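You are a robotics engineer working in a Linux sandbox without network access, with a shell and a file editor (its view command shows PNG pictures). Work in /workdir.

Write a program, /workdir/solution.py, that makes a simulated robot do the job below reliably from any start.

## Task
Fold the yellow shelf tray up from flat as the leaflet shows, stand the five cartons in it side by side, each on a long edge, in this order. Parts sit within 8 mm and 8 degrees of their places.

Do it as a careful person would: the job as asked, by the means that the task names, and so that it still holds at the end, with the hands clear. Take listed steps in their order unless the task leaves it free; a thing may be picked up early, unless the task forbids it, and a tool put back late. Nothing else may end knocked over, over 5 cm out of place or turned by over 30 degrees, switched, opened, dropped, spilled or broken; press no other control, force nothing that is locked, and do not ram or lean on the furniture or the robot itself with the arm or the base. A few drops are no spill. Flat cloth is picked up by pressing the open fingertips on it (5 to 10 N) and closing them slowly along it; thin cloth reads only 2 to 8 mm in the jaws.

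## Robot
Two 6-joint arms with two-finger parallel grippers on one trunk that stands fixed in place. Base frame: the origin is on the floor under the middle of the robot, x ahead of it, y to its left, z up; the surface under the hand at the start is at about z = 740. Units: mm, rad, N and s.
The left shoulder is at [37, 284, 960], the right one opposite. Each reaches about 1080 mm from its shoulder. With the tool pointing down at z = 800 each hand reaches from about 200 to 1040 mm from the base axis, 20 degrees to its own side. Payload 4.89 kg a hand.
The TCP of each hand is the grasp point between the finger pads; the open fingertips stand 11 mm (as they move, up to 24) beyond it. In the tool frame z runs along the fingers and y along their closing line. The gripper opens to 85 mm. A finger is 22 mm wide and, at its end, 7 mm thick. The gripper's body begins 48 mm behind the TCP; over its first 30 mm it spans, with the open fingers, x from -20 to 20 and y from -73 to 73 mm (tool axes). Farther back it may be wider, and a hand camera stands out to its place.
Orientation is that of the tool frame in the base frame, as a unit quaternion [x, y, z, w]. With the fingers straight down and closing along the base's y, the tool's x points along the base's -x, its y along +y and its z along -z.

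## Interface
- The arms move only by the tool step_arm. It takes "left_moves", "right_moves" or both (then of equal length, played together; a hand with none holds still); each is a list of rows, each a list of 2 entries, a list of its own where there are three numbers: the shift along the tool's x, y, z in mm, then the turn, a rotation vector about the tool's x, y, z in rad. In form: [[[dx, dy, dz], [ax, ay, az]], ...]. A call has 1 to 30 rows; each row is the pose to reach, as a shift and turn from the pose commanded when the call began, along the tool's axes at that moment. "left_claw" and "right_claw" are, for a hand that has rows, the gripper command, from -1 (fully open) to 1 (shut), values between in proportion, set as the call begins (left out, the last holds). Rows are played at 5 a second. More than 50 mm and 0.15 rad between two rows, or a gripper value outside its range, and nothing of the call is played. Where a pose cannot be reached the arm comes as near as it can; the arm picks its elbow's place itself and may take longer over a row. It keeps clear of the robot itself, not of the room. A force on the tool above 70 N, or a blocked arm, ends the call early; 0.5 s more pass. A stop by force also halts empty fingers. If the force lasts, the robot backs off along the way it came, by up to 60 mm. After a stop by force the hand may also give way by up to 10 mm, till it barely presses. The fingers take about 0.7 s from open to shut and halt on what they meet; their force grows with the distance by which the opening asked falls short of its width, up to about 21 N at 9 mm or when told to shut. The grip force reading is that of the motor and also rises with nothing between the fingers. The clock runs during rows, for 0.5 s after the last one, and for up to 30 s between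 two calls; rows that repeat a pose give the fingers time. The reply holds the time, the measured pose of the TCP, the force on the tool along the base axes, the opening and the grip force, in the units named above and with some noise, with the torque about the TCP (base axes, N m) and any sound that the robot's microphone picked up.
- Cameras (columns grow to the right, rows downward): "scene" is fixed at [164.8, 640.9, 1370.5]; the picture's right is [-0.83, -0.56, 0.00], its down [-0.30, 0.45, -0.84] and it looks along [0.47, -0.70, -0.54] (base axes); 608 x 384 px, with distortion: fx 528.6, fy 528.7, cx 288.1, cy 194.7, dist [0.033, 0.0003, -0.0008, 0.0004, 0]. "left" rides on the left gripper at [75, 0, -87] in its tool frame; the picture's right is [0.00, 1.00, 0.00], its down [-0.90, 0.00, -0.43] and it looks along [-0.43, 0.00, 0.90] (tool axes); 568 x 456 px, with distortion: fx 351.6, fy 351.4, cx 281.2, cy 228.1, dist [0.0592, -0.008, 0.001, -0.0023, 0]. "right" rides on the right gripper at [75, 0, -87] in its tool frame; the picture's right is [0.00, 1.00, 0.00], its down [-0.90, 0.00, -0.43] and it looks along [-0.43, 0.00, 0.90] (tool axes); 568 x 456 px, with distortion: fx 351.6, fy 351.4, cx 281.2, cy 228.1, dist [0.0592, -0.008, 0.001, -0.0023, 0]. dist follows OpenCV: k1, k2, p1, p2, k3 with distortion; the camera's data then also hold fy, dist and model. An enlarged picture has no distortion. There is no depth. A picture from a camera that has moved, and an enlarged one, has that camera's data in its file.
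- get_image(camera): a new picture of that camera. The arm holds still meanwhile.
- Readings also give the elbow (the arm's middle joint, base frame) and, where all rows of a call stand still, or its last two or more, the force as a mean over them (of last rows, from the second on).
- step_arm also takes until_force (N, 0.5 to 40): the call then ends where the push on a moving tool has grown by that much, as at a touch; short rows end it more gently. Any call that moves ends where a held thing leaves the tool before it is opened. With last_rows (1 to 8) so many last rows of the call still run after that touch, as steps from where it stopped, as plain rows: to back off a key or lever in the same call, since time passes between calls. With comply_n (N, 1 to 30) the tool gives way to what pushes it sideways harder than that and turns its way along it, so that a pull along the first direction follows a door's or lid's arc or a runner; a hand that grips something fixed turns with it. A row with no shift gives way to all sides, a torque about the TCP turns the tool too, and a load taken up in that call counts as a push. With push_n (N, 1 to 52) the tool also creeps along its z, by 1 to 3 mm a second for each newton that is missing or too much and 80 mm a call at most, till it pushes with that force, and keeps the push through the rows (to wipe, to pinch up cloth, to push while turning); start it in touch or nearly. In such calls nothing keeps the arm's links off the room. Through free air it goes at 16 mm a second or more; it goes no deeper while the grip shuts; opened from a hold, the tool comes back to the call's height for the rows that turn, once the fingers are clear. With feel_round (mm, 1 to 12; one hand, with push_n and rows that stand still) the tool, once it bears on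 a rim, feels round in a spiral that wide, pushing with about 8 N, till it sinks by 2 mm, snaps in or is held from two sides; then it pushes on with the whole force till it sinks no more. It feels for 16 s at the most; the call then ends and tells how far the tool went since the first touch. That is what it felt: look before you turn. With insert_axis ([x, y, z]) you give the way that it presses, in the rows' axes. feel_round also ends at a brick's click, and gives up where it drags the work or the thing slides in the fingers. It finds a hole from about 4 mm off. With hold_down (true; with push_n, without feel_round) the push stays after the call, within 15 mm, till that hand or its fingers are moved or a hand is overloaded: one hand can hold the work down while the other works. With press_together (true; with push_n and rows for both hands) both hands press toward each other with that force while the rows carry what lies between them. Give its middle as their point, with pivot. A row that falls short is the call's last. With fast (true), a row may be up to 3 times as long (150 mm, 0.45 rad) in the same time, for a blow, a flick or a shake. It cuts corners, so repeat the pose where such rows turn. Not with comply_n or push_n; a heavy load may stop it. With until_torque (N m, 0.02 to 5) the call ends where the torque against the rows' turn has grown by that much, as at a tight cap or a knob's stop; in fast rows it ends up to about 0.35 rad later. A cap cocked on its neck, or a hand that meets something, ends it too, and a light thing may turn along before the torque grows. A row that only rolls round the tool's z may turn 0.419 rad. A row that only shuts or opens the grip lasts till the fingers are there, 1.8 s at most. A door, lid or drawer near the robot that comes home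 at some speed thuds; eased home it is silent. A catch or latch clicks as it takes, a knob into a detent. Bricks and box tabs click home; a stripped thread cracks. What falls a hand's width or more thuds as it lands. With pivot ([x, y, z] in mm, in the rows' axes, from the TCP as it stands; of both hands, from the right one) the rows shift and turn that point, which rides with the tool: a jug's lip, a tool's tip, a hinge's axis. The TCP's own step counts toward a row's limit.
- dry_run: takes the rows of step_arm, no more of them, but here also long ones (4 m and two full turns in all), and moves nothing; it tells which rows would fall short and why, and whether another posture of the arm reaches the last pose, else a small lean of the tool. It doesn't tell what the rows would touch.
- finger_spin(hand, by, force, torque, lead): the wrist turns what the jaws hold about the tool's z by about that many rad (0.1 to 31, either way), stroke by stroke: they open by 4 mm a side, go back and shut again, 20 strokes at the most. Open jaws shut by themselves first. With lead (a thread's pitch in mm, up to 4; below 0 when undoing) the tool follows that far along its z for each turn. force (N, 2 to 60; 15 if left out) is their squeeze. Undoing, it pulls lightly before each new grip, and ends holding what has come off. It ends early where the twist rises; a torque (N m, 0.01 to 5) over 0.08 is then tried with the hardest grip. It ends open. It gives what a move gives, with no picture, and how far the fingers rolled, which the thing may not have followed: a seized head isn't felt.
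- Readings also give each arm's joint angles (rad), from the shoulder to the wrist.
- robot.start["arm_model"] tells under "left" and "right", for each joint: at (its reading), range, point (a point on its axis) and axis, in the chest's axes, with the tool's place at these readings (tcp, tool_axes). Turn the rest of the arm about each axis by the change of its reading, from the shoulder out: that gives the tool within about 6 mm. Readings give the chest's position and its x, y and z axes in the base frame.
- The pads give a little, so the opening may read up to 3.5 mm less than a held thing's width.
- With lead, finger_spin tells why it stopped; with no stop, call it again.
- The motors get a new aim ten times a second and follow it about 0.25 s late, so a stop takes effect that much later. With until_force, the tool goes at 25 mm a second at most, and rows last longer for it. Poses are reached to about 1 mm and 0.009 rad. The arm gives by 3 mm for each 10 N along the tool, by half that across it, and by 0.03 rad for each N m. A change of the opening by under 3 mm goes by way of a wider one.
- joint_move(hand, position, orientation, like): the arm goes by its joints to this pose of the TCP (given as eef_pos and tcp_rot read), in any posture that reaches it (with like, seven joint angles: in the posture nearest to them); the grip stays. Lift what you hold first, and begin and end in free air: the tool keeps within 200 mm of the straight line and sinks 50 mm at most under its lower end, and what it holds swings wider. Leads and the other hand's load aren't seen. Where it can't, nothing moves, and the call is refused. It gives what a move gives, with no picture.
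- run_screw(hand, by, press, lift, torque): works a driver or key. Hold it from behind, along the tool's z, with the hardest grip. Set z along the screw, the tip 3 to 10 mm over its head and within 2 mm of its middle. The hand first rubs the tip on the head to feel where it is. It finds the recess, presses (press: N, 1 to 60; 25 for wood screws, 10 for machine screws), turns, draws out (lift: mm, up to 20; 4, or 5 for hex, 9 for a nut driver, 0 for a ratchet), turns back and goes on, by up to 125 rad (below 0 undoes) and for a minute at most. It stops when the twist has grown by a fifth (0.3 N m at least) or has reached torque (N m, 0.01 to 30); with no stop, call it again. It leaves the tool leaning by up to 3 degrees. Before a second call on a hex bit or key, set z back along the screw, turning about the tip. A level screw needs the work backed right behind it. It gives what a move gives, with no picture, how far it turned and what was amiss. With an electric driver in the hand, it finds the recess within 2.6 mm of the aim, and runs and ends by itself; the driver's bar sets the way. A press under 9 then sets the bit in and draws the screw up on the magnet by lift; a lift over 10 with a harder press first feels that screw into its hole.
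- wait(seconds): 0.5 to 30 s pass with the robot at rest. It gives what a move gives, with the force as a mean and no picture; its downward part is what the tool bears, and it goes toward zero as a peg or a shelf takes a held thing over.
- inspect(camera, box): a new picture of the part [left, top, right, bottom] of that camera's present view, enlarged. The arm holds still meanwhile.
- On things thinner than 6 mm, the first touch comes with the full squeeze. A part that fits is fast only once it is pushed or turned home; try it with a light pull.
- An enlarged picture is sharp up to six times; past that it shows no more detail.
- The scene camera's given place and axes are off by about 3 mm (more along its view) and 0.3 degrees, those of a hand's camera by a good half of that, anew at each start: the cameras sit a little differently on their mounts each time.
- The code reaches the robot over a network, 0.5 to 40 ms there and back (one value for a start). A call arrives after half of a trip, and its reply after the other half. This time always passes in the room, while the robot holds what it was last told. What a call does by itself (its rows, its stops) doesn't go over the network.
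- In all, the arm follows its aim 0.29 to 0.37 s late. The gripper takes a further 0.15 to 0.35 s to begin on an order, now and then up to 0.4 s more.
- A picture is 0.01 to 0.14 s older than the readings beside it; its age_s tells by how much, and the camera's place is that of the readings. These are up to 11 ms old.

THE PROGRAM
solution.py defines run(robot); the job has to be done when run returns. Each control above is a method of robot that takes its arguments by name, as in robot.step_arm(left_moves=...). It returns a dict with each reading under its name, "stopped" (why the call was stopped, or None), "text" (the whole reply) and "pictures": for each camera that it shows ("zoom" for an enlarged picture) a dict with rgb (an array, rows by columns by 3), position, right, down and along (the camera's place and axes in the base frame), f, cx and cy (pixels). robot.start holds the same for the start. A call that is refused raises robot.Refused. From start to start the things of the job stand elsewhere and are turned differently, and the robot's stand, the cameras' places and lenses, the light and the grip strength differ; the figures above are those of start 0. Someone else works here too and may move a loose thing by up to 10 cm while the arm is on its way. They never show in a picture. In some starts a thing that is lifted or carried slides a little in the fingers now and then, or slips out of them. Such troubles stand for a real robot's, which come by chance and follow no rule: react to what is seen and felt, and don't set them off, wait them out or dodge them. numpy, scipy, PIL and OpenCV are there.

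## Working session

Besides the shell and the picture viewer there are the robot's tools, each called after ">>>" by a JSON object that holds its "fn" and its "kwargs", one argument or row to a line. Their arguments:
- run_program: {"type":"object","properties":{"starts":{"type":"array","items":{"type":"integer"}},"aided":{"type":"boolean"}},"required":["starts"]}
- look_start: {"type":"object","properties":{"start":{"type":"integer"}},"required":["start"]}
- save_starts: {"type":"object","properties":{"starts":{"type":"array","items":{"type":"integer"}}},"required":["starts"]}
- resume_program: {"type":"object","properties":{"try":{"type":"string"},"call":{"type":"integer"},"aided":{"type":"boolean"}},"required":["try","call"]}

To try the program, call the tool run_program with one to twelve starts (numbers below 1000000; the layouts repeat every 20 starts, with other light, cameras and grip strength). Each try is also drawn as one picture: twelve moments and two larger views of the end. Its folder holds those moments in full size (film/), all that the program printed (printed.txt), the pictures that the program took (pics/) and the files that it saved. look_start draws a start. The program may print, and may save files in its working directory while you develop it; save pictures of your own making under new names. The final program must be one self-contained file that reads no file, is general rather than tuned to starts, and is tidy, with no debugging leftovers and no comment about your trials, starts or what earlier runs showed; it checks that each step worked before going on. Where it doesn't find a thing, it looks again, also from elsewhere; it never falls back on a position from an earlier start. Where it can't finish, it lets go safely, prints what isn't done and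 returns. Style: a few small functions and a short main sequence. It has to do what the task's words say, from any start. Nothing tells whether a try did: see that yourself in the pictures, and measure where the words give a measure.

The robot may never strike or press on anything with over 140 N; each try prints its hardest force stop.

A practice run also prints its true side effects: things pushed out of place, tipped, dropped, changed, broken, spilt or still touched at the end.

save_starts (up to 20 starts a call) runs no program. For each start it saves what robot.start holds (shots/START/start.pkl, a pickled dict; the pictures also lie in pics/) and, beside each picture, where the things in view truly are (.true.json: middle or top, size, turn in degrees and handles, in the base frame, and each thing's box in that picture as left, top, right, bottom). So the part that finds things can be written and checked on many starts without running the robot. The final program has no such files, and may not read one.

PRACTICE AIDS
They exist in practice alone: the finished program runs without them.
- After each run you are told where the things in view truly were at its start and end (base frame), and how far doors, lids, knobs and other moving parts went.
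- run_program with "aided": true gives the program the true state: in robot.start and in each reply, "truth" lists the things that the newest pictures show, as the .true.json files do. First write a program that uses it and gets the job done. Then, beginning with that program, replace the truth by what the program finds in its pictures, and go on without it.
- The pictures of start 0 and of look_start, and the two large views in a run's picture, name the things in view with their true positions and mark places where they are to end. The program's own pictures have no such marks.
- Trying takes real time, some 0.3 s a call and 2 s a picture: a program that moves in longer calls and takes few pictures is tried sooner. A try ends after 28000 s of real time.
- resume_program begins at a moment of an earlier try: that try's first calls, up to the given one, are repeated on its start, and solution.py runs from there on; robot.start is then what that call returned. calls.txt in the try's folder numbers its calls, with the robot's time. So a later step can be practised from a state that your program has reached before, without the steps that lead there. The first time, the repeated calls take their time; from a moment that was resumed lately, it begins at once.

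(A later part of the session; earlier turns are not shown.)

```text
truly, at the start (base frame, mm): yellow shelf tray middle [479.0, -46.0, 741.0], turned -85.0 degrees; sealed battery carton middle [538.0, 449.0, 800.0], turned 24.0 degrees; sealed battery carton middle [561.0, 398.0, 800.0], turned 24.0 degrees; sealed battery carton middle [584.0, 346.0, 800.0], turned 24.0 degrees; sealed battery carton middle [603.0, -286.0, 800.0], turned 20.0 degrees; sealed battery carton middle [622.0, -339.0, 800.0], turned 20.0 degrees; carton comb middle [612.0, -313.0, 755.0], turned -70.0 degrees; yellow shelf tray right back ear middle [571.0, -167.0, 741.0], turned to 0.0 degrees (shut 90.0, open 0.0); yellow shelf tray right inner wall middle [497.0, -235.0, 741.0], turned to -0.0 degrees (shut 90.0, open 0.0); yellow shelf tray right wall top middle [495.0, -207.0, 741.0], turned to -0.0 degrees (shut 90.0, open 0.0); yellow shelf tray right outer wall middle [492.0, -179.0, 741.0], turned to 0.0 degrees (shut 90.0, open 0.0); carton comb middle [561.0, 398.0, 755.0], turned -66.0 degrees; yellow shelf tray right front ear middle [413.0, -182.0, 741.0], turned to 0.0 degrees (shut 90.0, open 0.0); yellow shelf tray back wall middle [560.0, -38.0, 741.0], turned to -0.0 degrees (shut 90.0, open 0.0); yellow shelf tray front wall middle [399.0, -53.0, 741.0], turned to -0.0 degrees (shut 90.0, open 0.0); leaflet middle [791.0, 63.0, 873.0], turned -86.0 degrees
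truly, at the end (base frame, mm): sealed battery carton middle [467.0, -15.0, 796.0], turned -91.0 degrees; sealed battery carton middle [488.0, -14.0, 796.0], turned -91.0 degrees; sealed battery carton middle [508.0, -16.0, 796.0], turned -91.0 degrees; sealed battery carton middle [447.0, -13.0, 796.0], turned -91.0 degrees; sealed battery carton middle [426.0, -12.0, 796.0], turned -91.0 degrees; carton comb middle [612.0, -313.0, 755.0], turned -70.0 degrees; carton comb middle [561.0, 398.0, 755.0], turned -66.0 degrees; yellow shelf tray right wall top middle [463.0, -120.0, 793.0], turned to 88.3 degrees (shut 90.0, open 0.0); yellow shelf tray right outer wall middle [463.0, -122.0, 767.0], turned to 89.5 degrees (shut 90.0, open 0.0)
truly, parts that move: yellow shelf tray right back ear turns from 90 (shut) to 0 (open) degrees: 0 at the start, -50.3 to 149.2 on the way, 89.5 at the end; yellow shelf tray right inner wall turns from 90 (shut) to 0 (open) degrees: -0 at the start, -0 to 104.5 on the way, 91.8 at the end; yellow shelf tray right wall top turns from 90 (shut) to 0 (open) degrees: -0 at the start, -0 to 103.8 on the way, 88.3 at the end; yellow shelf tray right outer wall turns from 90 (shut) to 0 (open) degrees: 0 at the start, 0 to 90.6 on the way, 89.5 at the end; yellow shelf tray right front ear turns from 90 (shut) to 0 (open) degrees: 0 at the start, -38.1 to 154.9 on the way, 89.5 at the end; yellow shelf tray back wall turns from 90 (shut) to 0 (open) degrees: -0 at the start, -0 to 155 on the way, 91.1 at the end; yellow shelf tray front wall turns from 90 (shut) to 0 (open) degrees: -0 at the start, -0 to 152.1 on the way, 90.5 at the end; yellow shelf tray left back ear turns from 90 (shut) to 0 (open) degrees: 0 at the start, -50.3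 to 154.8 on the way, 89.5 at the end
Trouble: the cartons do not stand side by side in the tray.
The tray is folded and holds the five cartons.

start 222: the program ran to its end; ended at 970 s after 483 calls; force stops 0; side effects: none; picture: runs/072_start222/film.png
truly, at the start (base frame, mm): yellow shelf tray middle [605.0, -3.0, 741.0], turned 115.0 degrees; sealed battery carton middle [612.0, 362.0, 800.0], turned 23.0 degrees; sealed battery carton middle [634.0, 311.0, 800.0], turned 23.0 degrees; sealed battery carton middle [656.0, 259.0, 800.0], turned 23.0 degrees; sealed battery carton middle [518.0, -248.0, 800.0], turned -4.0 degrees; sealed battery carton middle [514.0, -304.0, 800.0], turned -4.0 degrees; carton comb middle [516.0, -276.0, 755.0], turned -94.0 degrees; carton comb middle [634.0, 311.0, 755.0], turned -67.0 degrees; yellow shelf tray left back ear middle [589.0, -154.0, 741.0], turned to 0.0 degrees (shut 90.0, open 0.0); yellow shelf tray right inner wall middle [524.0, 169.0, 741.0], turned to -0.0 degrees (shut 90.0, open 0.0); yellow shelf tray right front ear middle [622.0, 148.0, 741.0], turned to 0.0 degrees (shut 90.0, open 0.0); yellow shelf tray right wall top middle [536.0, 144.0, 741.0], turned to -0.0 degrees (shut 90.0, open 0.0); yellow shelf tray left wall top middle [674.0, -150.0, 741.0], turned to -0.0 degrees (shut 90.0, open 0.0); yellow shelf tray left outer wall middle [662.0, -124.0, 741.0], turned to 0.0 degrees (shut 90.0, open 0.0); yellow shelf tray left inner wall middle [686.0, -175.0, 741.0], turned to -0.0 degrees (shut 90.0, open 0.0); yellow shelf tray right outer wall middle [548.0, 118.0, 741.0], turned to 0.0 degrees (shut 90.0, open 0.0)
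truly, at the end (base frame, mm): sealed battery carton middle [721.0, 28.0, 796.0], turned -93.0 degrees; sealed battery carton middle [742.0, 26.0, 796.0], turned -93.0 degrees; sealed battery carton middle [762.0, 24.0, 796.0], turned -93.0 degrees; sealed battery carton middle [701.0, 28.0, 796.0], turned -93.0 degrees; sealed battery carton middle [680.0, 30.0, 796.0], turned -93.0 degrees; carton comb middle [516.0, -276.0, 755.0], turned -94.0 degrees; carton comb middle [634.0, 311.0, 755.0], turned -67.0 degrees; yellow shelf tray right wall top middle [725.0, 132.0, 793.0], turned to 87.6 degrees (shut 90.0, open 0.0); yellow shelf tray right outer wall middle [725.0, 134.0, 767.0], turned to 89.5 degrees (shut 90.0, open 0.0); yellow shelf tray right inner wall middle [725.0, 129.0, 768.0], turned to 92.1 degrees (shut 90.0, open 0.0)
truly, parts that move: yellow shelf tray left back ear turns from 90 (shut) to 0 (open) degrees: 0 at the start, -29.6 to 152 on the way, 89.5 at the end; yellow shelf tray right inner wall turns from 90 (shut) to 0 (open) degrees: -0 at the start, -0 to 106.2 on the way, 92.1 at the end; yellow shelf tray right front ear turns from 90 (shut) to 0 (open) degrees: 0 at the start, -53 to 151.4 on the way, 89.5 at the end; yellow shelf tray right wall top turns from 90 (shut) to 0 (open) degrees: -0 at the start, -0 to 94 on the way, 87.6 at the end; yellow shelf tray left wall top turns from 90 (shut) to 0 (open) degrees: -0 at the start, -0 to 104 on the way, 88.7 at the end; yellow shelf tray left outer wall turns from 90 (shut) to 0 (open) degrees: 0 at the start, -0.1 to 90.6 on the way, 89.5 at the end; yellow shelf tray left inner wall turns from 90 (shut) to 0 (open) degrees: -0 at the start, -0 to 106.5 on the way, 91.5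 at the end; yellow shelf tray right outer wall turns from 90 (shut) to 0 (open) degrees: 0 at the start, -0.1 to 91 on the way, 89.5 at the end
The tray is folded and holds the five cartons.

start 223: the program ran to its end; ended at 959 s after 479 calls; force stops 0; side effects: none; picture: runs/072_start223/film.png
truly, at the start (base frame, mm): yellow shelf tray middle [548.0, 2.0, 741.0], turned -126.0 degrees; sealed battery carton middle [423.0, 397.0, 800.0], turned 9.0 degrees; sealed battery carton middle [432.0, 341.0, 800.0], turned 9.0 degrees; sealed battery carton middle [440.0, 286.0, 800.0], turned 9.0 degrees; sealed battery carton middle [455.0, -358.0, 800.0], turned -33.0 degrees; sealed battery carton middle [424.0, -404.0, 800.0], turned -33.0 degrees; yellow shelf tray right back ear middle [536.0, -149.0, 741.0], turned to 0.0 degrees (shut 90.0, open 0.0); yellow shelf tray back wall middle [614.0, -46.0, 741.0], turned to -0.0 degrees (shut 90.0, open 0.0); yellow shelf tray right outer wall middle [469.0, -106.0, 741.0], turned to 0.0 degrees (shut 90.0, open 0.0); yellow shelf tray right inner wall middle [436.0, -151.0, 741.0], turned to -0.0 degrees (shut 90.0, open 0.0); yellow shelf tray left inner wall middle [661.0, 156.0, 741.0], turned to -0.0 degrees (shut 90.0, open 0.0); yellow shelf tray left wall top middle [644.0, 133.0, 741.0], turned to -0.0 degrees (shut 90.0, open 0.0); carton comb middle [439.0, -381.0, 755.0], turned -123.0 degrees; leaflet middle [808.0, 48.0, 873.0], turned -99.0 degrees; yellow shelf tray left front ear middle [561.0, 154.0, 741.0], turned to -0.0 degrees (shut 90.0, open 0.0); yellow shelf tray left outer wall middle [627.0, 111.0, 741.0], turned to 0.0 degrees (shut 90.0, open 0.0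)
truly, at the end (base frame, mm): yellow shelf tray middle [532.0, -48.0, 741.0], turned -89.0 degrees; sealed battery carton middle [534.0, -48.0, 796.0], turned -89.0 degrees; sealed battery carton middle [555.0, -46.0, 796.0], turned -89.0 degrees; sealed battery carton middle [575.0, -46.0, 796.0], turned -89.0 degrees; sealed battery carton middle [514.0, -46.0, 796.0], turned -89.0 degrees; sealed battery carton middle [492.0, -46.0, 796.0], turned -89.0 degrees; carton comb middle [432.0, 341.0, 755.0], turned -81.0 degrees; carton comb middle [439.0, -381.0, 755.0], turned -123.0 degrees; yellow shelf tray right wall top middle [534.0, -153.0, 793.0], turned to 86.8 degrees (shut 90.0, open 0.0)
truly, parts that move: yellow shelf tray right back ear turns from 90 (shut) to 0 (open) degrees: 0 at the start, -43.3 to 157.8 on the way, 89.6 at the end; yellow shelf tray back wall turns from 90 (shut) to 0 (open) degrees: -0 at the start, -0 to 153.3 on the way, 91.1 at the end; yellow shelf tray right outer wall turns from 90 (shut) to 0 (open) degrees: 0 at the start, 0 to 90.9 on the way, 89.5 at the end; yellow shelf tray right inner wall turns from 90 (shut) to 0 (open) degrees: -0 at the start, -0 to 107.3 on the way, 92.4 at the end; yellow shelf tray left inner wall turns from 90 (shut) to 0 (open) degrees: -0 at the start, -0 to 106 on the way, 92.2 at the end; yellow shelf tray left wall top turns from 90 (shut) to 0 (open) degrees: -0 at the start, -0 to 103.4 on the way, 87.9 at the end; yellow shelf tray left front ear turns from 90 (shut) to 0 (open) degrees: -0 at the start, -44.5 to 153.7 on the way, 89.5 at the end; yellow shelf tray left outer wall turns from 90 (shut) to 0 (open) degrees: 0 at the start, -0.1 to 90.9 on the way, 89.5 at the end
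The tray is folded and holds the five cartons.
```

```bash
cd /workdir; cmp solution.py dev/final_v2.py && echo same; ls runs/072_start214 runs/072_start214/film | head -40; ls runs/072_start214/pics | wc -l; cat runs/072_start214/printed.txt; ls runs/072_start214/pics | sed -n '60,140p' | grep png | tr '\n' ' '
```

```text
same
runs/072_start214:
calls.txt
film
film.png
pics
printed.txt
solution.py

runs/072_start214/film:
00_0s.png
01_39s.png
02_90s.png
03_133s.png
04_225s.png
05_320s.png
06_509s.png
07_701s.png
08_863s.png
09_1010s.png
10_1245s.png
11_1442s.png
446
Trouble: the carton slipped out of the left hand.
Trouble: the carton slipped out of the left hand.
Trouble: the hand has no room beside the fallen carton.
Trouble: the hand has no room beside the fallen carton.
Trouble: the hand has no room beside the fallen carton.
Trouble: the hand has no room beside the fallen carton.
Trouble: the hand has no room beside the fallen carton.
Trouble: the hand has no room beside the fallen carton.
Not done: carton 4, carton 5.
190_right.png 200_right.png 222_right.png 224_left.png 227_right.png 231_right.png 240_right.png 244_right.png 250_left.png 291_right.png 293_left.png 296_right.png 299_right.png 310_left.png 313_left.png 319_right.png 359_left.png 362_left.png 364_right.png 367_left.png 373_left.png 383_left.png 386_left.png 388_right.png 391_left.png 394_right.png 397_left.png 400_right.png 404_left.png 407_right.png 410_left.png 413_right.png 416_left.png 419_right.png 422_left.png 425_right.png 428_left.png 433_left.png 445_left.png 448_left.png 450_right.png 
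```

View /workdir/runs/072_start214/film.png

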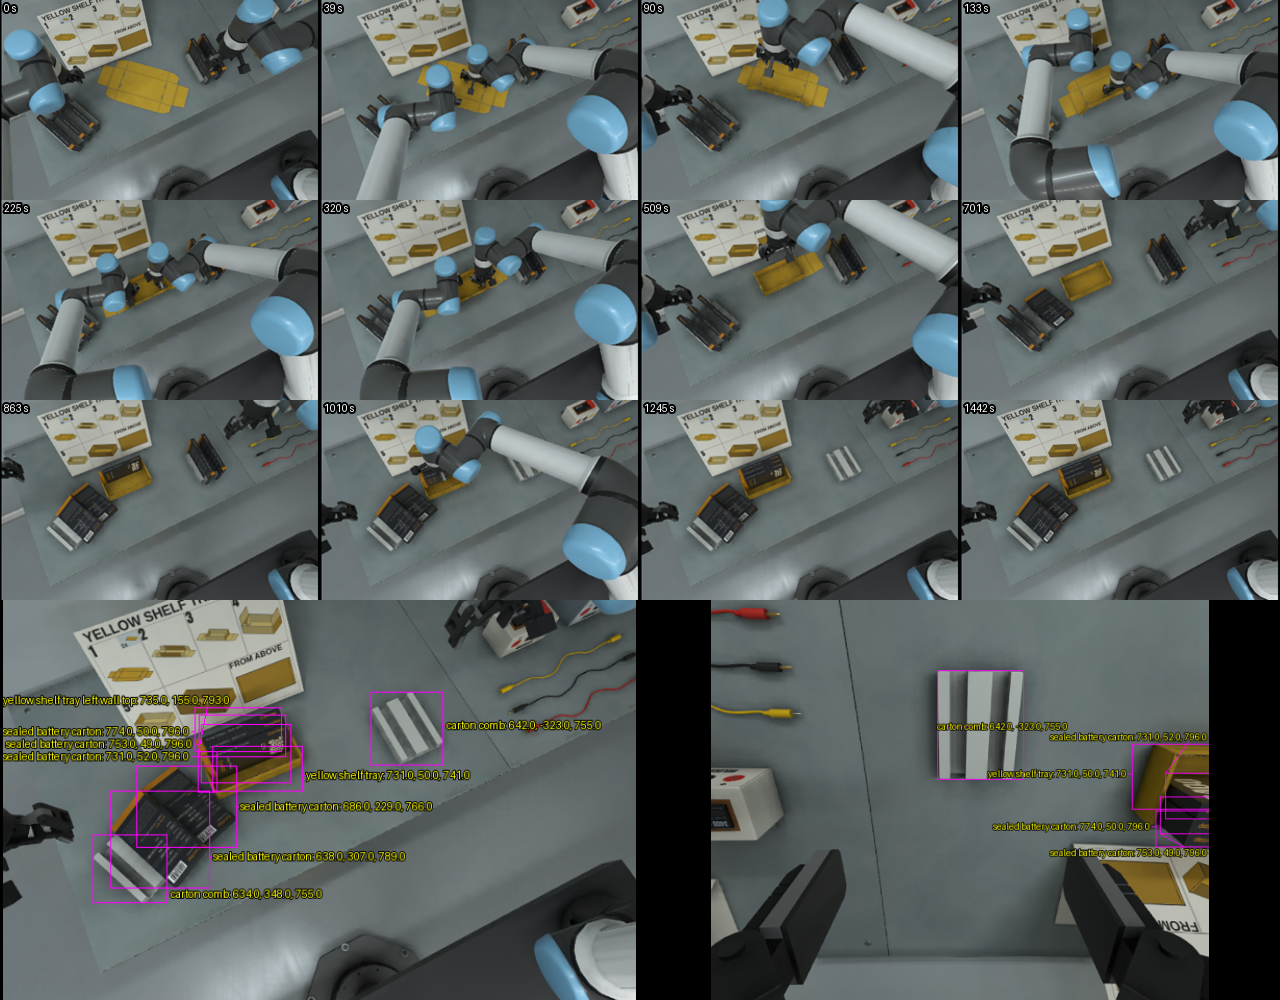

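```bash
cd /workdir && cmp solution.py dev/final_v2.py && wc -l solution.py && ls && ls -d */ | head -30 && ls -d tries/* 2>/dev/null | tail -15; ls -d runs/* 2>/dev/null | tail -15
```

```text
1131 solution.py
dev
pics
runs
shots
solution.py
src
start0
dev/
pics/
runs/
shots/
src/
start0/
runs/071_start0
runs/071_start1
runs/071_start119
runs/072_start212
runs/072_start213
runs/072_start214
runs/072_start215
runs/072_start216
runs/072_start217
runs/072_start218
runs/072_start219
runs/072_start220
runs/072_start221
runs/072_start222
runs/072_start223
```

```bash
cd /workdir && ls runs/072_start221 runs/072_start221/film && for s in 212 213 214 215 216 217 218 219 220 221 222 223; do echo "== $s"; cat runs/072_start$s/printed.txt | head -20; done
```

```text
runs/072_start221:
calls.txt
film
film.png
pics
printed.txt
solution.py

runs/072_start221/film:
00_0s.png
01_36s.png
02_64s.png
03_104s.png
04_154s.png
05_222s.png
06_279s.png
07_408s.png
08_570s.png
09_746s.png
10_830s.png
11_960s.png
== 212
The tray is folded and holds the five cartons.
== 213
The tray is folded and holds the five cartons.
== 214
Trouble: the carton slipped out of the left hand.
Trouble: the carton slipped out of the left hand.
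Trouble: the hand has no room beside the fallen carton.
Trouble: the hand has no room beside the fallen carton.
Trouble: the hand has no room beside the fallen carton.
Trouble: the hand has no room beside the fallen carton.
Trouble: the hand has no room beside the fallen carton.
Trouble: the hand has no room beside the fallen carton.
Not done: carton 4, carton 5.
== 215
Trouble: the carton slipped out of the left hand.
The tray is folded and holds the five cartons.
== 216
The tray is folded and holds the five cartons.
== 217
The tray is folded and holds the five cartons.
== 218
The tray is folded and holds the five cartons.
== 219
The tray is folded and holds the five cartons.
== 220
The tray is folded and holds the five cartons.
== 221
Trouble: the cartons do not stand side by side in the tray.
The tray is folded and holds the five cartons.
== 222
The tray is folded and holds the five cartons.
== 223
The tray is folded and holds the five cartons.
```

```bash
cd /workdir && sed -n 1,420p solution.py
```

```text
"""Fold the yellow shelf tray and stand the five cartons in it.

Lengths are in mm and angles in degrees; poses are 4 x 4 matrices. In the tray's frame u runs
along the tray to the robot's left, v across it toward the robot and z up from the table.
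`end` is +1 for the left end (and the left hand), -1 for the right; `side` is +1 for the near
long wall, -1 for the far one.
"""
import copy
import itertools
import re

import cv2
import numpy as np
from numpy.linalg import inv, norm
from scipy.optimize import minimize
from scipy.spatial.transform import Rotation

TABLE = 740.0
HAND = {1: "left", -1: "right"}
SIGNS = (1, -1)
LONG, THICK, TALL, BAND = 198.0, 21.0, 109.0, 14.0  # a carton, and its orange band
COMB, PITCH = 30.0, 56.0  # a comb's height, and its width for each carton
COMB_TOP = 115.0  # height of a carton that stands in its comb
FLOOR, RIM, INSIDE = 1.6, 54.0, 54.2  # the tray's floor, its rim, half its inner width
GRIP_DEPTH = 20.0
LIFT = 45.0  # the tray is carried this high, above the combs
CLEAR = 135.0  # fingertips at this height pass over everything on the table
MATCH = 0.06  # the least fit of a carton to a picture that counts


class Trouble(Exception):
    """A step did not go as it should."""


# ---------------------------------------------------------------- geometry

def shift(x=0.0, y=0.0, z=0.0):
    pose = np.eye(4)
    pose[:3, 3] = x, y, z
    return pose


def turn(axis, angle):
    pose, (i, j) = np.eye(4), {"x": (1, 2), "y": (2, 0), "z": (0, 1)}[axis]
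    pose[i, i] = pose[j, j] = cos(angle)
    pose[j, i], pose[i, j] = sin(angle), -sin(angle)
    return pose


def sin(angle):
    return np.sin(np.radians(angle))


def cos(angle):
    return np.cos(np.radians(angle))


def on_table(x, y, yaw):
    return shift(x, y, TABLE) @ turn("z", yaw)


def heading(pose):
    return np.degrees(np.arctan2(pose[1, 0], pose[0, 0])) % 360


def apply(pose, points):
    return np.asarray(points, float) @ pose[:3, :3].T + pose[:3, 3]


def finger_reach(jaws):
    """How far the fingertips stand beyond the TCP at this opening."""
    return np.sqrt(57.5 ** 2 - (jaws / 2 - 5.7) ** 2) - 33.2


def tips(u, v, z, facing=90, jaws=0, lean=0):
    """Tool pose with the fingertips' middle at (u, v, z) and the camera out toward `facing`."""
    return (shift(u, v, z) @ turn("y", lean) @ turn("z", facing) @ turn("x", 180)
            @ shift(z=-finger_reach(jaws)))


def toward(end):
    return 90 - 90 * end


def row(origin, pose):
    step = inv(origin) @ pose
    return [step[:3, 3], Rotation.from_matrix(step[:3, :3]).as_rotvec()]


def subdivide(pose, waypoints, step):
    poses = []
    for goal in waypoints:
        slide, spin = row(pose, goal)
        count = int(max(norm(slide) / step, norm(spin) / 0.13)) + 1
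        for part in np.arange(1, count + 1) / count:
            between = shift(*slide * part)
            between[:3, :3] = Rotation.from_rotvec(spin * part).as_matrix()
            poses.append(pose @ between)
        pose = goal
    return poses


# ---------------------------------------------------------------- the arms

class Arms:
    """Absolute moves on top of the robot's relative rows."""

    def __init__(self, robot):
        self.robot, self.reply, self.clicks = robot, robot.start, 0
        self.aim = {end: self.measured(end) for end in SIGNS}
        self.home = {end: on_table(620, 340 * end, 180) for end in SIGNS}
        self.holding, self.carton = {end: None for end in SIGNS}, None

    def call(self, control, **arguments):
        try:
            reply = getattr(self.robot, control)(**arguments)
        except self.robot.Refused as refusal:
            raise Trouble(f"the robot refused a call ({refusal})") from None
        self.reply = {**self.reply, **reply}
        self.clicks += reply["text"].count("click")

    def measured(self, end):
        pose = shift(*self.reply[HAND[end] + "_eef_pos"])
        pose[:3, :3] = Rotation.from_quat(self.reply[HAND[end] + "_tcp_rot"]).as_matrix()
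        return pose

    def opening(self, end):
        return self.reply[HAND[end] + "_grip_width"]

    def move(self, end, waypoints, jaws=None, step=40, slack=15, **options):
        """Go through the waypoints; False if the touch asked for by until_force came first."""
        if jaws is not None:
            options[HAND[end] + "_claw"], self.holding[end] = 1 - jaws / 42.5, None
        poses = subdivide(self.aim[end], waypoints, step)
        while poses:
            part = poses[:30]
            options[HAND[end] + "_moves"] = [[r.tolist() for r in row(self.aim[end], pose)] for pose in part]
            self.call("step_arm", **options)
            stop = self.reply["stopped"] or ""
            short = norm(self.measured(end)[:3, 3] - part[-1][:3, 3])
            self.aim[end] = self.measured(end) if stop or short > 15 or "push_n" in options else part[-1]
            if self.holding[end] and ("left the tool" in stop or self.opening(end) < 0.5):
                thing, self.holding[end] = self.holding[end], None
                raise Trouble(f"the {thing} slipped out of the {HAND[end]} hand")
            if "as was asked" in stop:
                return False
            if "left the tool" in stop:
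                played = re.search(r"row (\d+)", stop)
                poses = subdivide(self.aim[end], poses[int(played[1]) - 1 if played else len(part):], step)
            elif stop or (short > slack and "push_n" not in options):
                raise Trouble(f"a move of the {HAND[end]} hand ended early ({stop or 'it fell short'})")
            else:
                poses = poses[30:]
        return True

    def stay(self, end, rows=4, **options):
        return self.move(end, [self.aim[end]] * rows, **options)

    def nudge(self, end, offset, **options):
        return self.move(end, [shift(*offset) @ self.aim[end]], **options)

    def grip(self, end, least, most, thing):
        self.stay(end, jaws=0)
        if not least < self.opening(end) < most:
            raise Trouble(f"the {HAND[end]} hand missed the {thing}")
        self.holding[end] = thing

    def back_off(self, end, offset=(0, 0, 50)):
        """Leave a pressing contact, after which only the measured pose is known."""
        self.move(end, [shift(*offset) @ self.aim[end]] * 2, step=25, slack=40)
        self.aim[end] = self.measured(end)

    def travel(self, end, goal, jaws=None, slack=15):
        """Rise, cross over (never spinning the camera past the far side) and come down to goal."""
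        level = TABLE + CLEAR + finger_reach(0) + (TALL - GRIP_DEPTH) * bool(self.holding[end])
        start, over = (shift(z=max(0, level - pose[2, 3])) @ pose for pose in (self.aim[end], goal))
        if start[2, 3] > self.aim[end][2, 3] + 1:
            self.move(end, [start], slack=40)
        path = [over, goal]
        if abs(heading(start) - heading(over)) > 150:
            middle = (start[:3, 3] + over[:3, 3]) / 2
            path.insert(0, shift(*middle) @ turn("z", (heading(start) + heading(over)) / 2) @ turn("x", 180))
        self.move(end, path, jaws, slack=slack)

    def view(self, end):
        """Take a picture once the hand has come to rest; the next move starts from there."""
        self.call("wait", seconds=0.6)
        self.call("get_image", camera=HAND[end])
        self.aim[end] = self.measured(end)
        return View(self.reply["pictures"][HAND[end]], self.aim[end], self.opening(end))

    def hover(self, end, place, height, facing=0):
        """Hold the hand where its camera has a place in full view, clear of the fingers."""
        goal = place @ tips(22 * cos(facing), 22 * sin(facing), height, facing, 85)
        slide, spin = row(self.aim[end], goal)
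        if norm(slide) > 4 or norm(spin) > 0.03:
            self.travel(end, goal, None if self.holding[end] else 85, slack=150)

    def park(self, end):
        """Wait above this hand's cartons."""
        self.hover(end, self.home[end], 370)


# ---------------------------------------------------------------- seeing

class View:
    """A hand camera's picture, undistorted, doubled in size and sorted into colours."""

    def __init__(self, picture, tool, jaws):
        fx, fy, distortion = picture["f"], picture.get("fy", picture["f"]), np.array(picture.get("dist", [0.0] * 5))
        lens = np.array([[fx, 0, picture["cx"]], [0, fy, picture["cy"]], [0, 0, 1]])
        large = np.array([[2, 0, 0.5], [0, 2, 0.5], [0, 0, 1]]) @ lens
        size = 2 * picture["rgb"].shape[1], 2 * picture["rgb"].shape[0]
        maps = cv2.initUndistortRectifyMap(lens, distortion, None, large, size, cv2.CV_32F)
        rgb = cv2.remap(np.float32(picture["rgb"]), *maps, cv2.INTER_LINEAR, borderMode=cv2.BORDER_REPLICATE)
        self.rgb, self.tool, self.eye = cv2.GaussianBlur(rgb, (0, 0), 1.2), tool, np.array(picture["position"])
        self.matrix = large @ np.array([picture["right"], picture["down"], picture["along"]])
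        tip = self.project(apply(tool, [(14, s * max(jaws / 2 - 4, 0), finger_reach(jaws)) for s in SIGNS]))
        self.free = cv2.remap(np.ones(picture["rgb"].shape[:2], np.uint8), *maps, cv2.INTER_NEAREST)
        self.free[[0, -1]] = self.free[:, [0, -1]] = 0
        self.free[int(tip[0, 1]):, :int(tip[1, 0]) + 1] = self.free[int(tip[0, 1]):, int(tip[0, 0]):] = 0
        warmth = lambda rgb: (rgb[..., 0] - rgb[..., 2]) / (rgb[..., 0] + rgb[..., 2] + 0.25)
        plain = self.rgb[(warmth(self.rgb) < 0.2) & (self.free > 0)]
        self.rgb /= np.percentile(plain, 60, axis=0).astype(np.float32)  # the table becomes (1, 1, 1)
        self.warm = np.clip((warmth(self.rgb) - 0.12) / 0.3, 0, 1)
        self.dark, black = (np.clip((limit - self.rgb[..., 1]) / 0.2, 0, 1) * (1 - self.warm) for limit in (0.75, 0.6))
        self.layers = np.dstack([self.warm, self.dark, self.rgb[..., 0], self.free]) * self.free[..., None]
        self.for_tray, self.for_carton = 2 * self.warm + 0.7 * self.dark - 1, 2 * (self.warm + black) - 1

    def project(self, points):
        rays = (points - self.eye) @ self.matrix.T
        return np.clip(rays[..., :2] / np.maximum(rays[..., 2:], 1), -8000, 8000)

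    def draw(self, pose, faces):
        mask = np.zeros(self.free.shape, np.uint8)
        for face in faces:
            cv2.fillPoly(mask, [np.int32(self.project(apply(pose, face)) * 16 + 0.5)], 1, shift=4)
        return mask

    def sample(self, image, points):
        return cv2.remap(image, self.project(points).astype(np.float32), None, cv2.INTER_LINEAR,
                         borderMode=cv2.BORDER_REPLICATE)


def climb(score, start, scales, sizes=(8, 4, 2, 1, 0.5, 0.25)):
    """Pattern search for the values that score highest."""
    best = np.array(start, float)
    record, steps = score(best), [sign * step for step in np.diag(scales) if step.any() for sign in SIGNS]
    for size in sizes:
        before = None
        while before != record:
            before = record
            for step in steps:
                value = score(best + size * step)
                if value > record:
                    best, record = best + size * step, value
    return best


def plan_grid(height, cell=2.5):
    x, y = np.meshgrid(np.arange(200, 1100, cell), np.arange(-700, 700, cell), indexing="ij")
    return np.dstack([x, y, np.full_like(x, TABLE + height)])


def patches(mask, grid, least):
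    """The places (x, y) in each large patch of a mask on the grid, the largest first."""
    mask = cv2.morphologyEx(np.uint8(mask), cv2.MORPH_CLOSE, np.ones((3, 3)))
    _, labels, stats, _ = cv2.connectedComponentsWithStats(cv2.morphologyEx(mask, cv2.MORPH_OPEN, np.ones((5, 5))))
    cell = grid[1, 0, 0] - grid[0, 0, 0]
    return [grid[labels == i][:, :2] for i in np.argsort(-stats[:, 4]) if i and stats[i, 4] * cell ** 2 > least]


class Tray:
    """Where the tray is and how far each of its panels is bent."""

    def __init__(self):
        self.place = None
        self.walls = {side: 0.0 for side in SIGNS}
        self.ears = {(end, side): 0.0 for end in SIGNS for side in SIGNS}
        self.ends = {end: [0.0, 0.0] for end in SIGNS}  # the outer wall, and the inner one against it
        self.tabs = {end: 0 for end in SIGNS}  # how many have clicked home
        self.walls_to_do = list(SIGNS)
        self.loose_walls, self.loose_ends = set(), set()  # bent, but not yet locked
        self.bends = {}  # how far each wall and ear has been bent
        self.cartons = 0
        self.offset = {end: 0 for end in SIGNS}  # how far along u each hand has to aim to clear the rim

    @property
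    def pose(self):
        return on_table(*self.place)

    def slot(self, number):
        """The pose of the carton with this number, counted from the far wall."""
        return self.pose @ shift(0, (THICK + 0.2) * (number + 0.5) - INSIDE, FLOOR + TALL)

    def wall_points(self, side, points, angle):
        """Points (u, distance from the crease, distance inward) of a long wall in the tray's frame."""
        return apply(shift(0, 55, 0.8) @ turn("x", angle), points) * (1, side, 1)

    def ear_points(self, end, side, outline, angle):
        points = [((105.4 + out * cos(angle)) * end, up, out * sin(angle)) for out, up in outline]
        return self.wall_points(side, points, self.walls[side])

    def faces(self):
        faces = [[(107.7 * end, 55 * side, FLOOR) for end, side in ((1, 1), (1, -1), (-1, -1), (-1, 1))]]
        for side, angle in self.walls.items():
            faces.append(self.wall_points(side, [(106, 0, 0), (106, 51.5, 0), (-106, 51.5, 0), (-106, 0, 0)], angle))
        for (end, side), angle in self.ears.items():
            outline = [(0, 2), (47.1, 2), (51.1, 6), (51.1, 34), (26.6, 48.3), (0, 50.3)]
            faces.append(self.ear_points(end, side, outline, angle))
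        for end, (outer, inner) in self.ends.items():
            u, z = 107.7, 0.8
            for length, angle, root, tip in ((52, outer, 55.7, 55.7), (4.9, outer + inner / 2, 55.7, 55.7),
                                             (50, outer + inner, 52.5, 49.7)):
                u2, z2 = u + length * cos(angle), z + length * sin(angle)
                faces.append([(u * end, root, z), (u2 * end, tip, z2), (u2 * end, -tip, z2), (u * end, -root, z)])
                u, z = u2, z2
        return faces

    def outline(self):
        """Points (u, v, z, 0) along the edges of all panels."""
        points = np.vstack([np.linspace(a, b, int(norm(np.subtract(a, b)) / 25) + 1, endpoint=False)
                            for face in self.faces()[1:] for a, b in zip(face, np.roll(face, 1, axis=0))])
        return np.c_[points, np.zeros(len(points))]


def box_faces(margin=0):
    """A carton's top and sides; its frame is in the middle of its top, with x toward the band."""
    ring = [(a * (LONG / 2 + margin), b * (THICK / 2 + margin)) for a, b in ((-1, -1), (-1, 1), (1, 1), (1, -1))]
    sides = [[(*a, 0), (*b, 0), (*b, -TALL), (*a, -TALL)] for a, b in zip(ring, ring[1:] + ring[:1])]
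    return [[(*corner, 0) for corner in ring]] + sides


def silhouettes(view, tray):
    """The pixels that the tray and the cartons in it should cover."""
    faces = [apply(tray.slot(number), face) for number in range(tray.cartons) for face in box_faces()]
    stack = view.draw(np.eye(4), faces)
    return view.draw(tray.pose, tray.faces()) & ~stack & view.free, stack & view.free


def cover(view, tray):
    """How well the tray, as it is thought to be, explains the picture."""
    return sum(cv2.mean(evidence, mask)[0] * cv2.countNonZero(mask)
               for evidence, mask in zip((view.for_tray, view.for_carton), silhouettes(view, tray)))


def misfit(view, tray):
    """The share of the tray's expected picture in which the table shows instead."""
    mask = cv2.erode(np.bitwise_or(*silhouettes(view, tray)), np.ones((7, 7)))
    table = cv2.morphologyEx(1 - view.warm - view.dark, cv2.MORPH_OPEN, np.ones((9, 9)))
    return cv2.mean(table, mask)[0] if cv2.countNonZero(mask) > 5000 else 1.0


def fit_tray(view, tray, walls=(), ends=()):
    """Fit the tray's place together with the angles of these walls; either may have changed most."""
    def score(values):
        tray.place, wall_angles, end_angles = np.split(values, (3, 3 + len(walls)))
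        tray.walls.update(zip(walls, np.clip(wall_angles, 0, 100)))
        tray.ends.update(zip(ends, np.clip(end_angles.reshape(-1, 2), 0, (90, 180))))
        return cover(view, tray)

    values = np.concatenate([tray.place, [tray.walls[side] for side in walls], *[tray.ends[end] for end in ends]])
    scales, of_place = np.array([1, 1, 0.4] + [3] * (len(values) - 3)), np.arange(len(values)) < 3
    starts = [climb(score, values, scales * of_place, (16, 8, 4, 2))]
    if ends:
        shapes = itertools.product(range(0, 91, 15), range(0, 181, 30))
        starts.append(max((np.r_[values[:-2], shape] for shape in shapes), key=score))
    elif walls:
        starts.append(climb(score, values, scales * ~of_place, (16, 8, 4, 2)))
    score(max((climb(score, start, scales, (4, 2, 1, 0.5, 0.25)) for start in starts), key=score))


def fit_rims(view, tray):
    """Measure the near wall and the ears by their dashed cut edges; an ear that sticks out, by its outline."""
    red = view.rgb[..., 0]
    lines = view.free * (1 - red / (cv2.morphologyEx(red, cv2.MORPH_CLOSE, np.ones((9, 9))) + 0.01))

    def by_edge(angles, edge):
        darkness = view.sample(lines, apply(tray.pose, [edge(angle) for angle in angles]))
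        dashes = np.sqrt(np.abs(darkness[:, 3:] - darkness[:, :-3]))
        return angles[np.argmax(dashes.mean(axis=1) ** 2 * darkness.mean(axis=1) ** 0.5)]

    def outline(ear, angle):
        tray.ears[ear] = angle
        return cover(view, tray)

    for side in (side for side in tray.loose_walls if tray.walls[side] > 60):
        rim = [(u, 51.5, 0) for u in range(-95, 96)]
        if side == 1:
            tray.walls[side] = by_edge(np.arange(60, 105, 0.5), lambda angle: tray.wall_points(side, rim, angle))
        rim = [(out, np.interp(out, (0, 26.6, 51.1), (50.3, 48.3, 34))) for out in range(5, 50)]
        for ear in ((end, side) for end in SIGNS if end not in tray.loose_ends and not tray.tabs[end]):
            best, angle = max((outline(ear, angle), angle) for angle in range(-60, 31, 3))
            if best < outline(ear, 90) + 300:
                angle = by_edge(np.arange(-10, 106), lambda angle: tray.ear_points(*ear, rim, angle))
            tray.ears[ear] = angle


def find_leaflet(views):
    """The leaflet's foot, as the line x = a + b y behind which nothing may go."""
    grid = plan_grid(0)
    white = np.max([view.sample(view.free * view.rgb.min(axis=2), grid) for view in views], axis=0) > 1.2
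    found = patches(white & (grid[..., 0] > 550), grid, 6000)
    if not found:
        return None
    x, y = np.vstack(found).T
    lines = [(np.percentile(x - slope * y, 0.2), slope) for slope in np.arange(-0.4, 0.4, 0.01)]
    return max(lines, key=lambda line: np.sum(np.abs(x - line[1] * y - line[0] - 4) < 6))


def spot_tray(views, leaflet):
    grid = plan_grid(FLOOR)
    warm = np.max([view.sample(view.free * view.warm, grid) for view in views], axis=0) > 0.5
    found = patches(warm & (grid[..., 0] < leaflet[0] + leaflet[1] * grid[..., 1] + 5), grid, 5000)
    if found:
        (x, y), (a, b), angle = cv2.minAreaRect(np.float32(found[0]))
        return np.array([x, y, (angle + 90 * (a < b)) % 180])


def survey(arms, tray):
```

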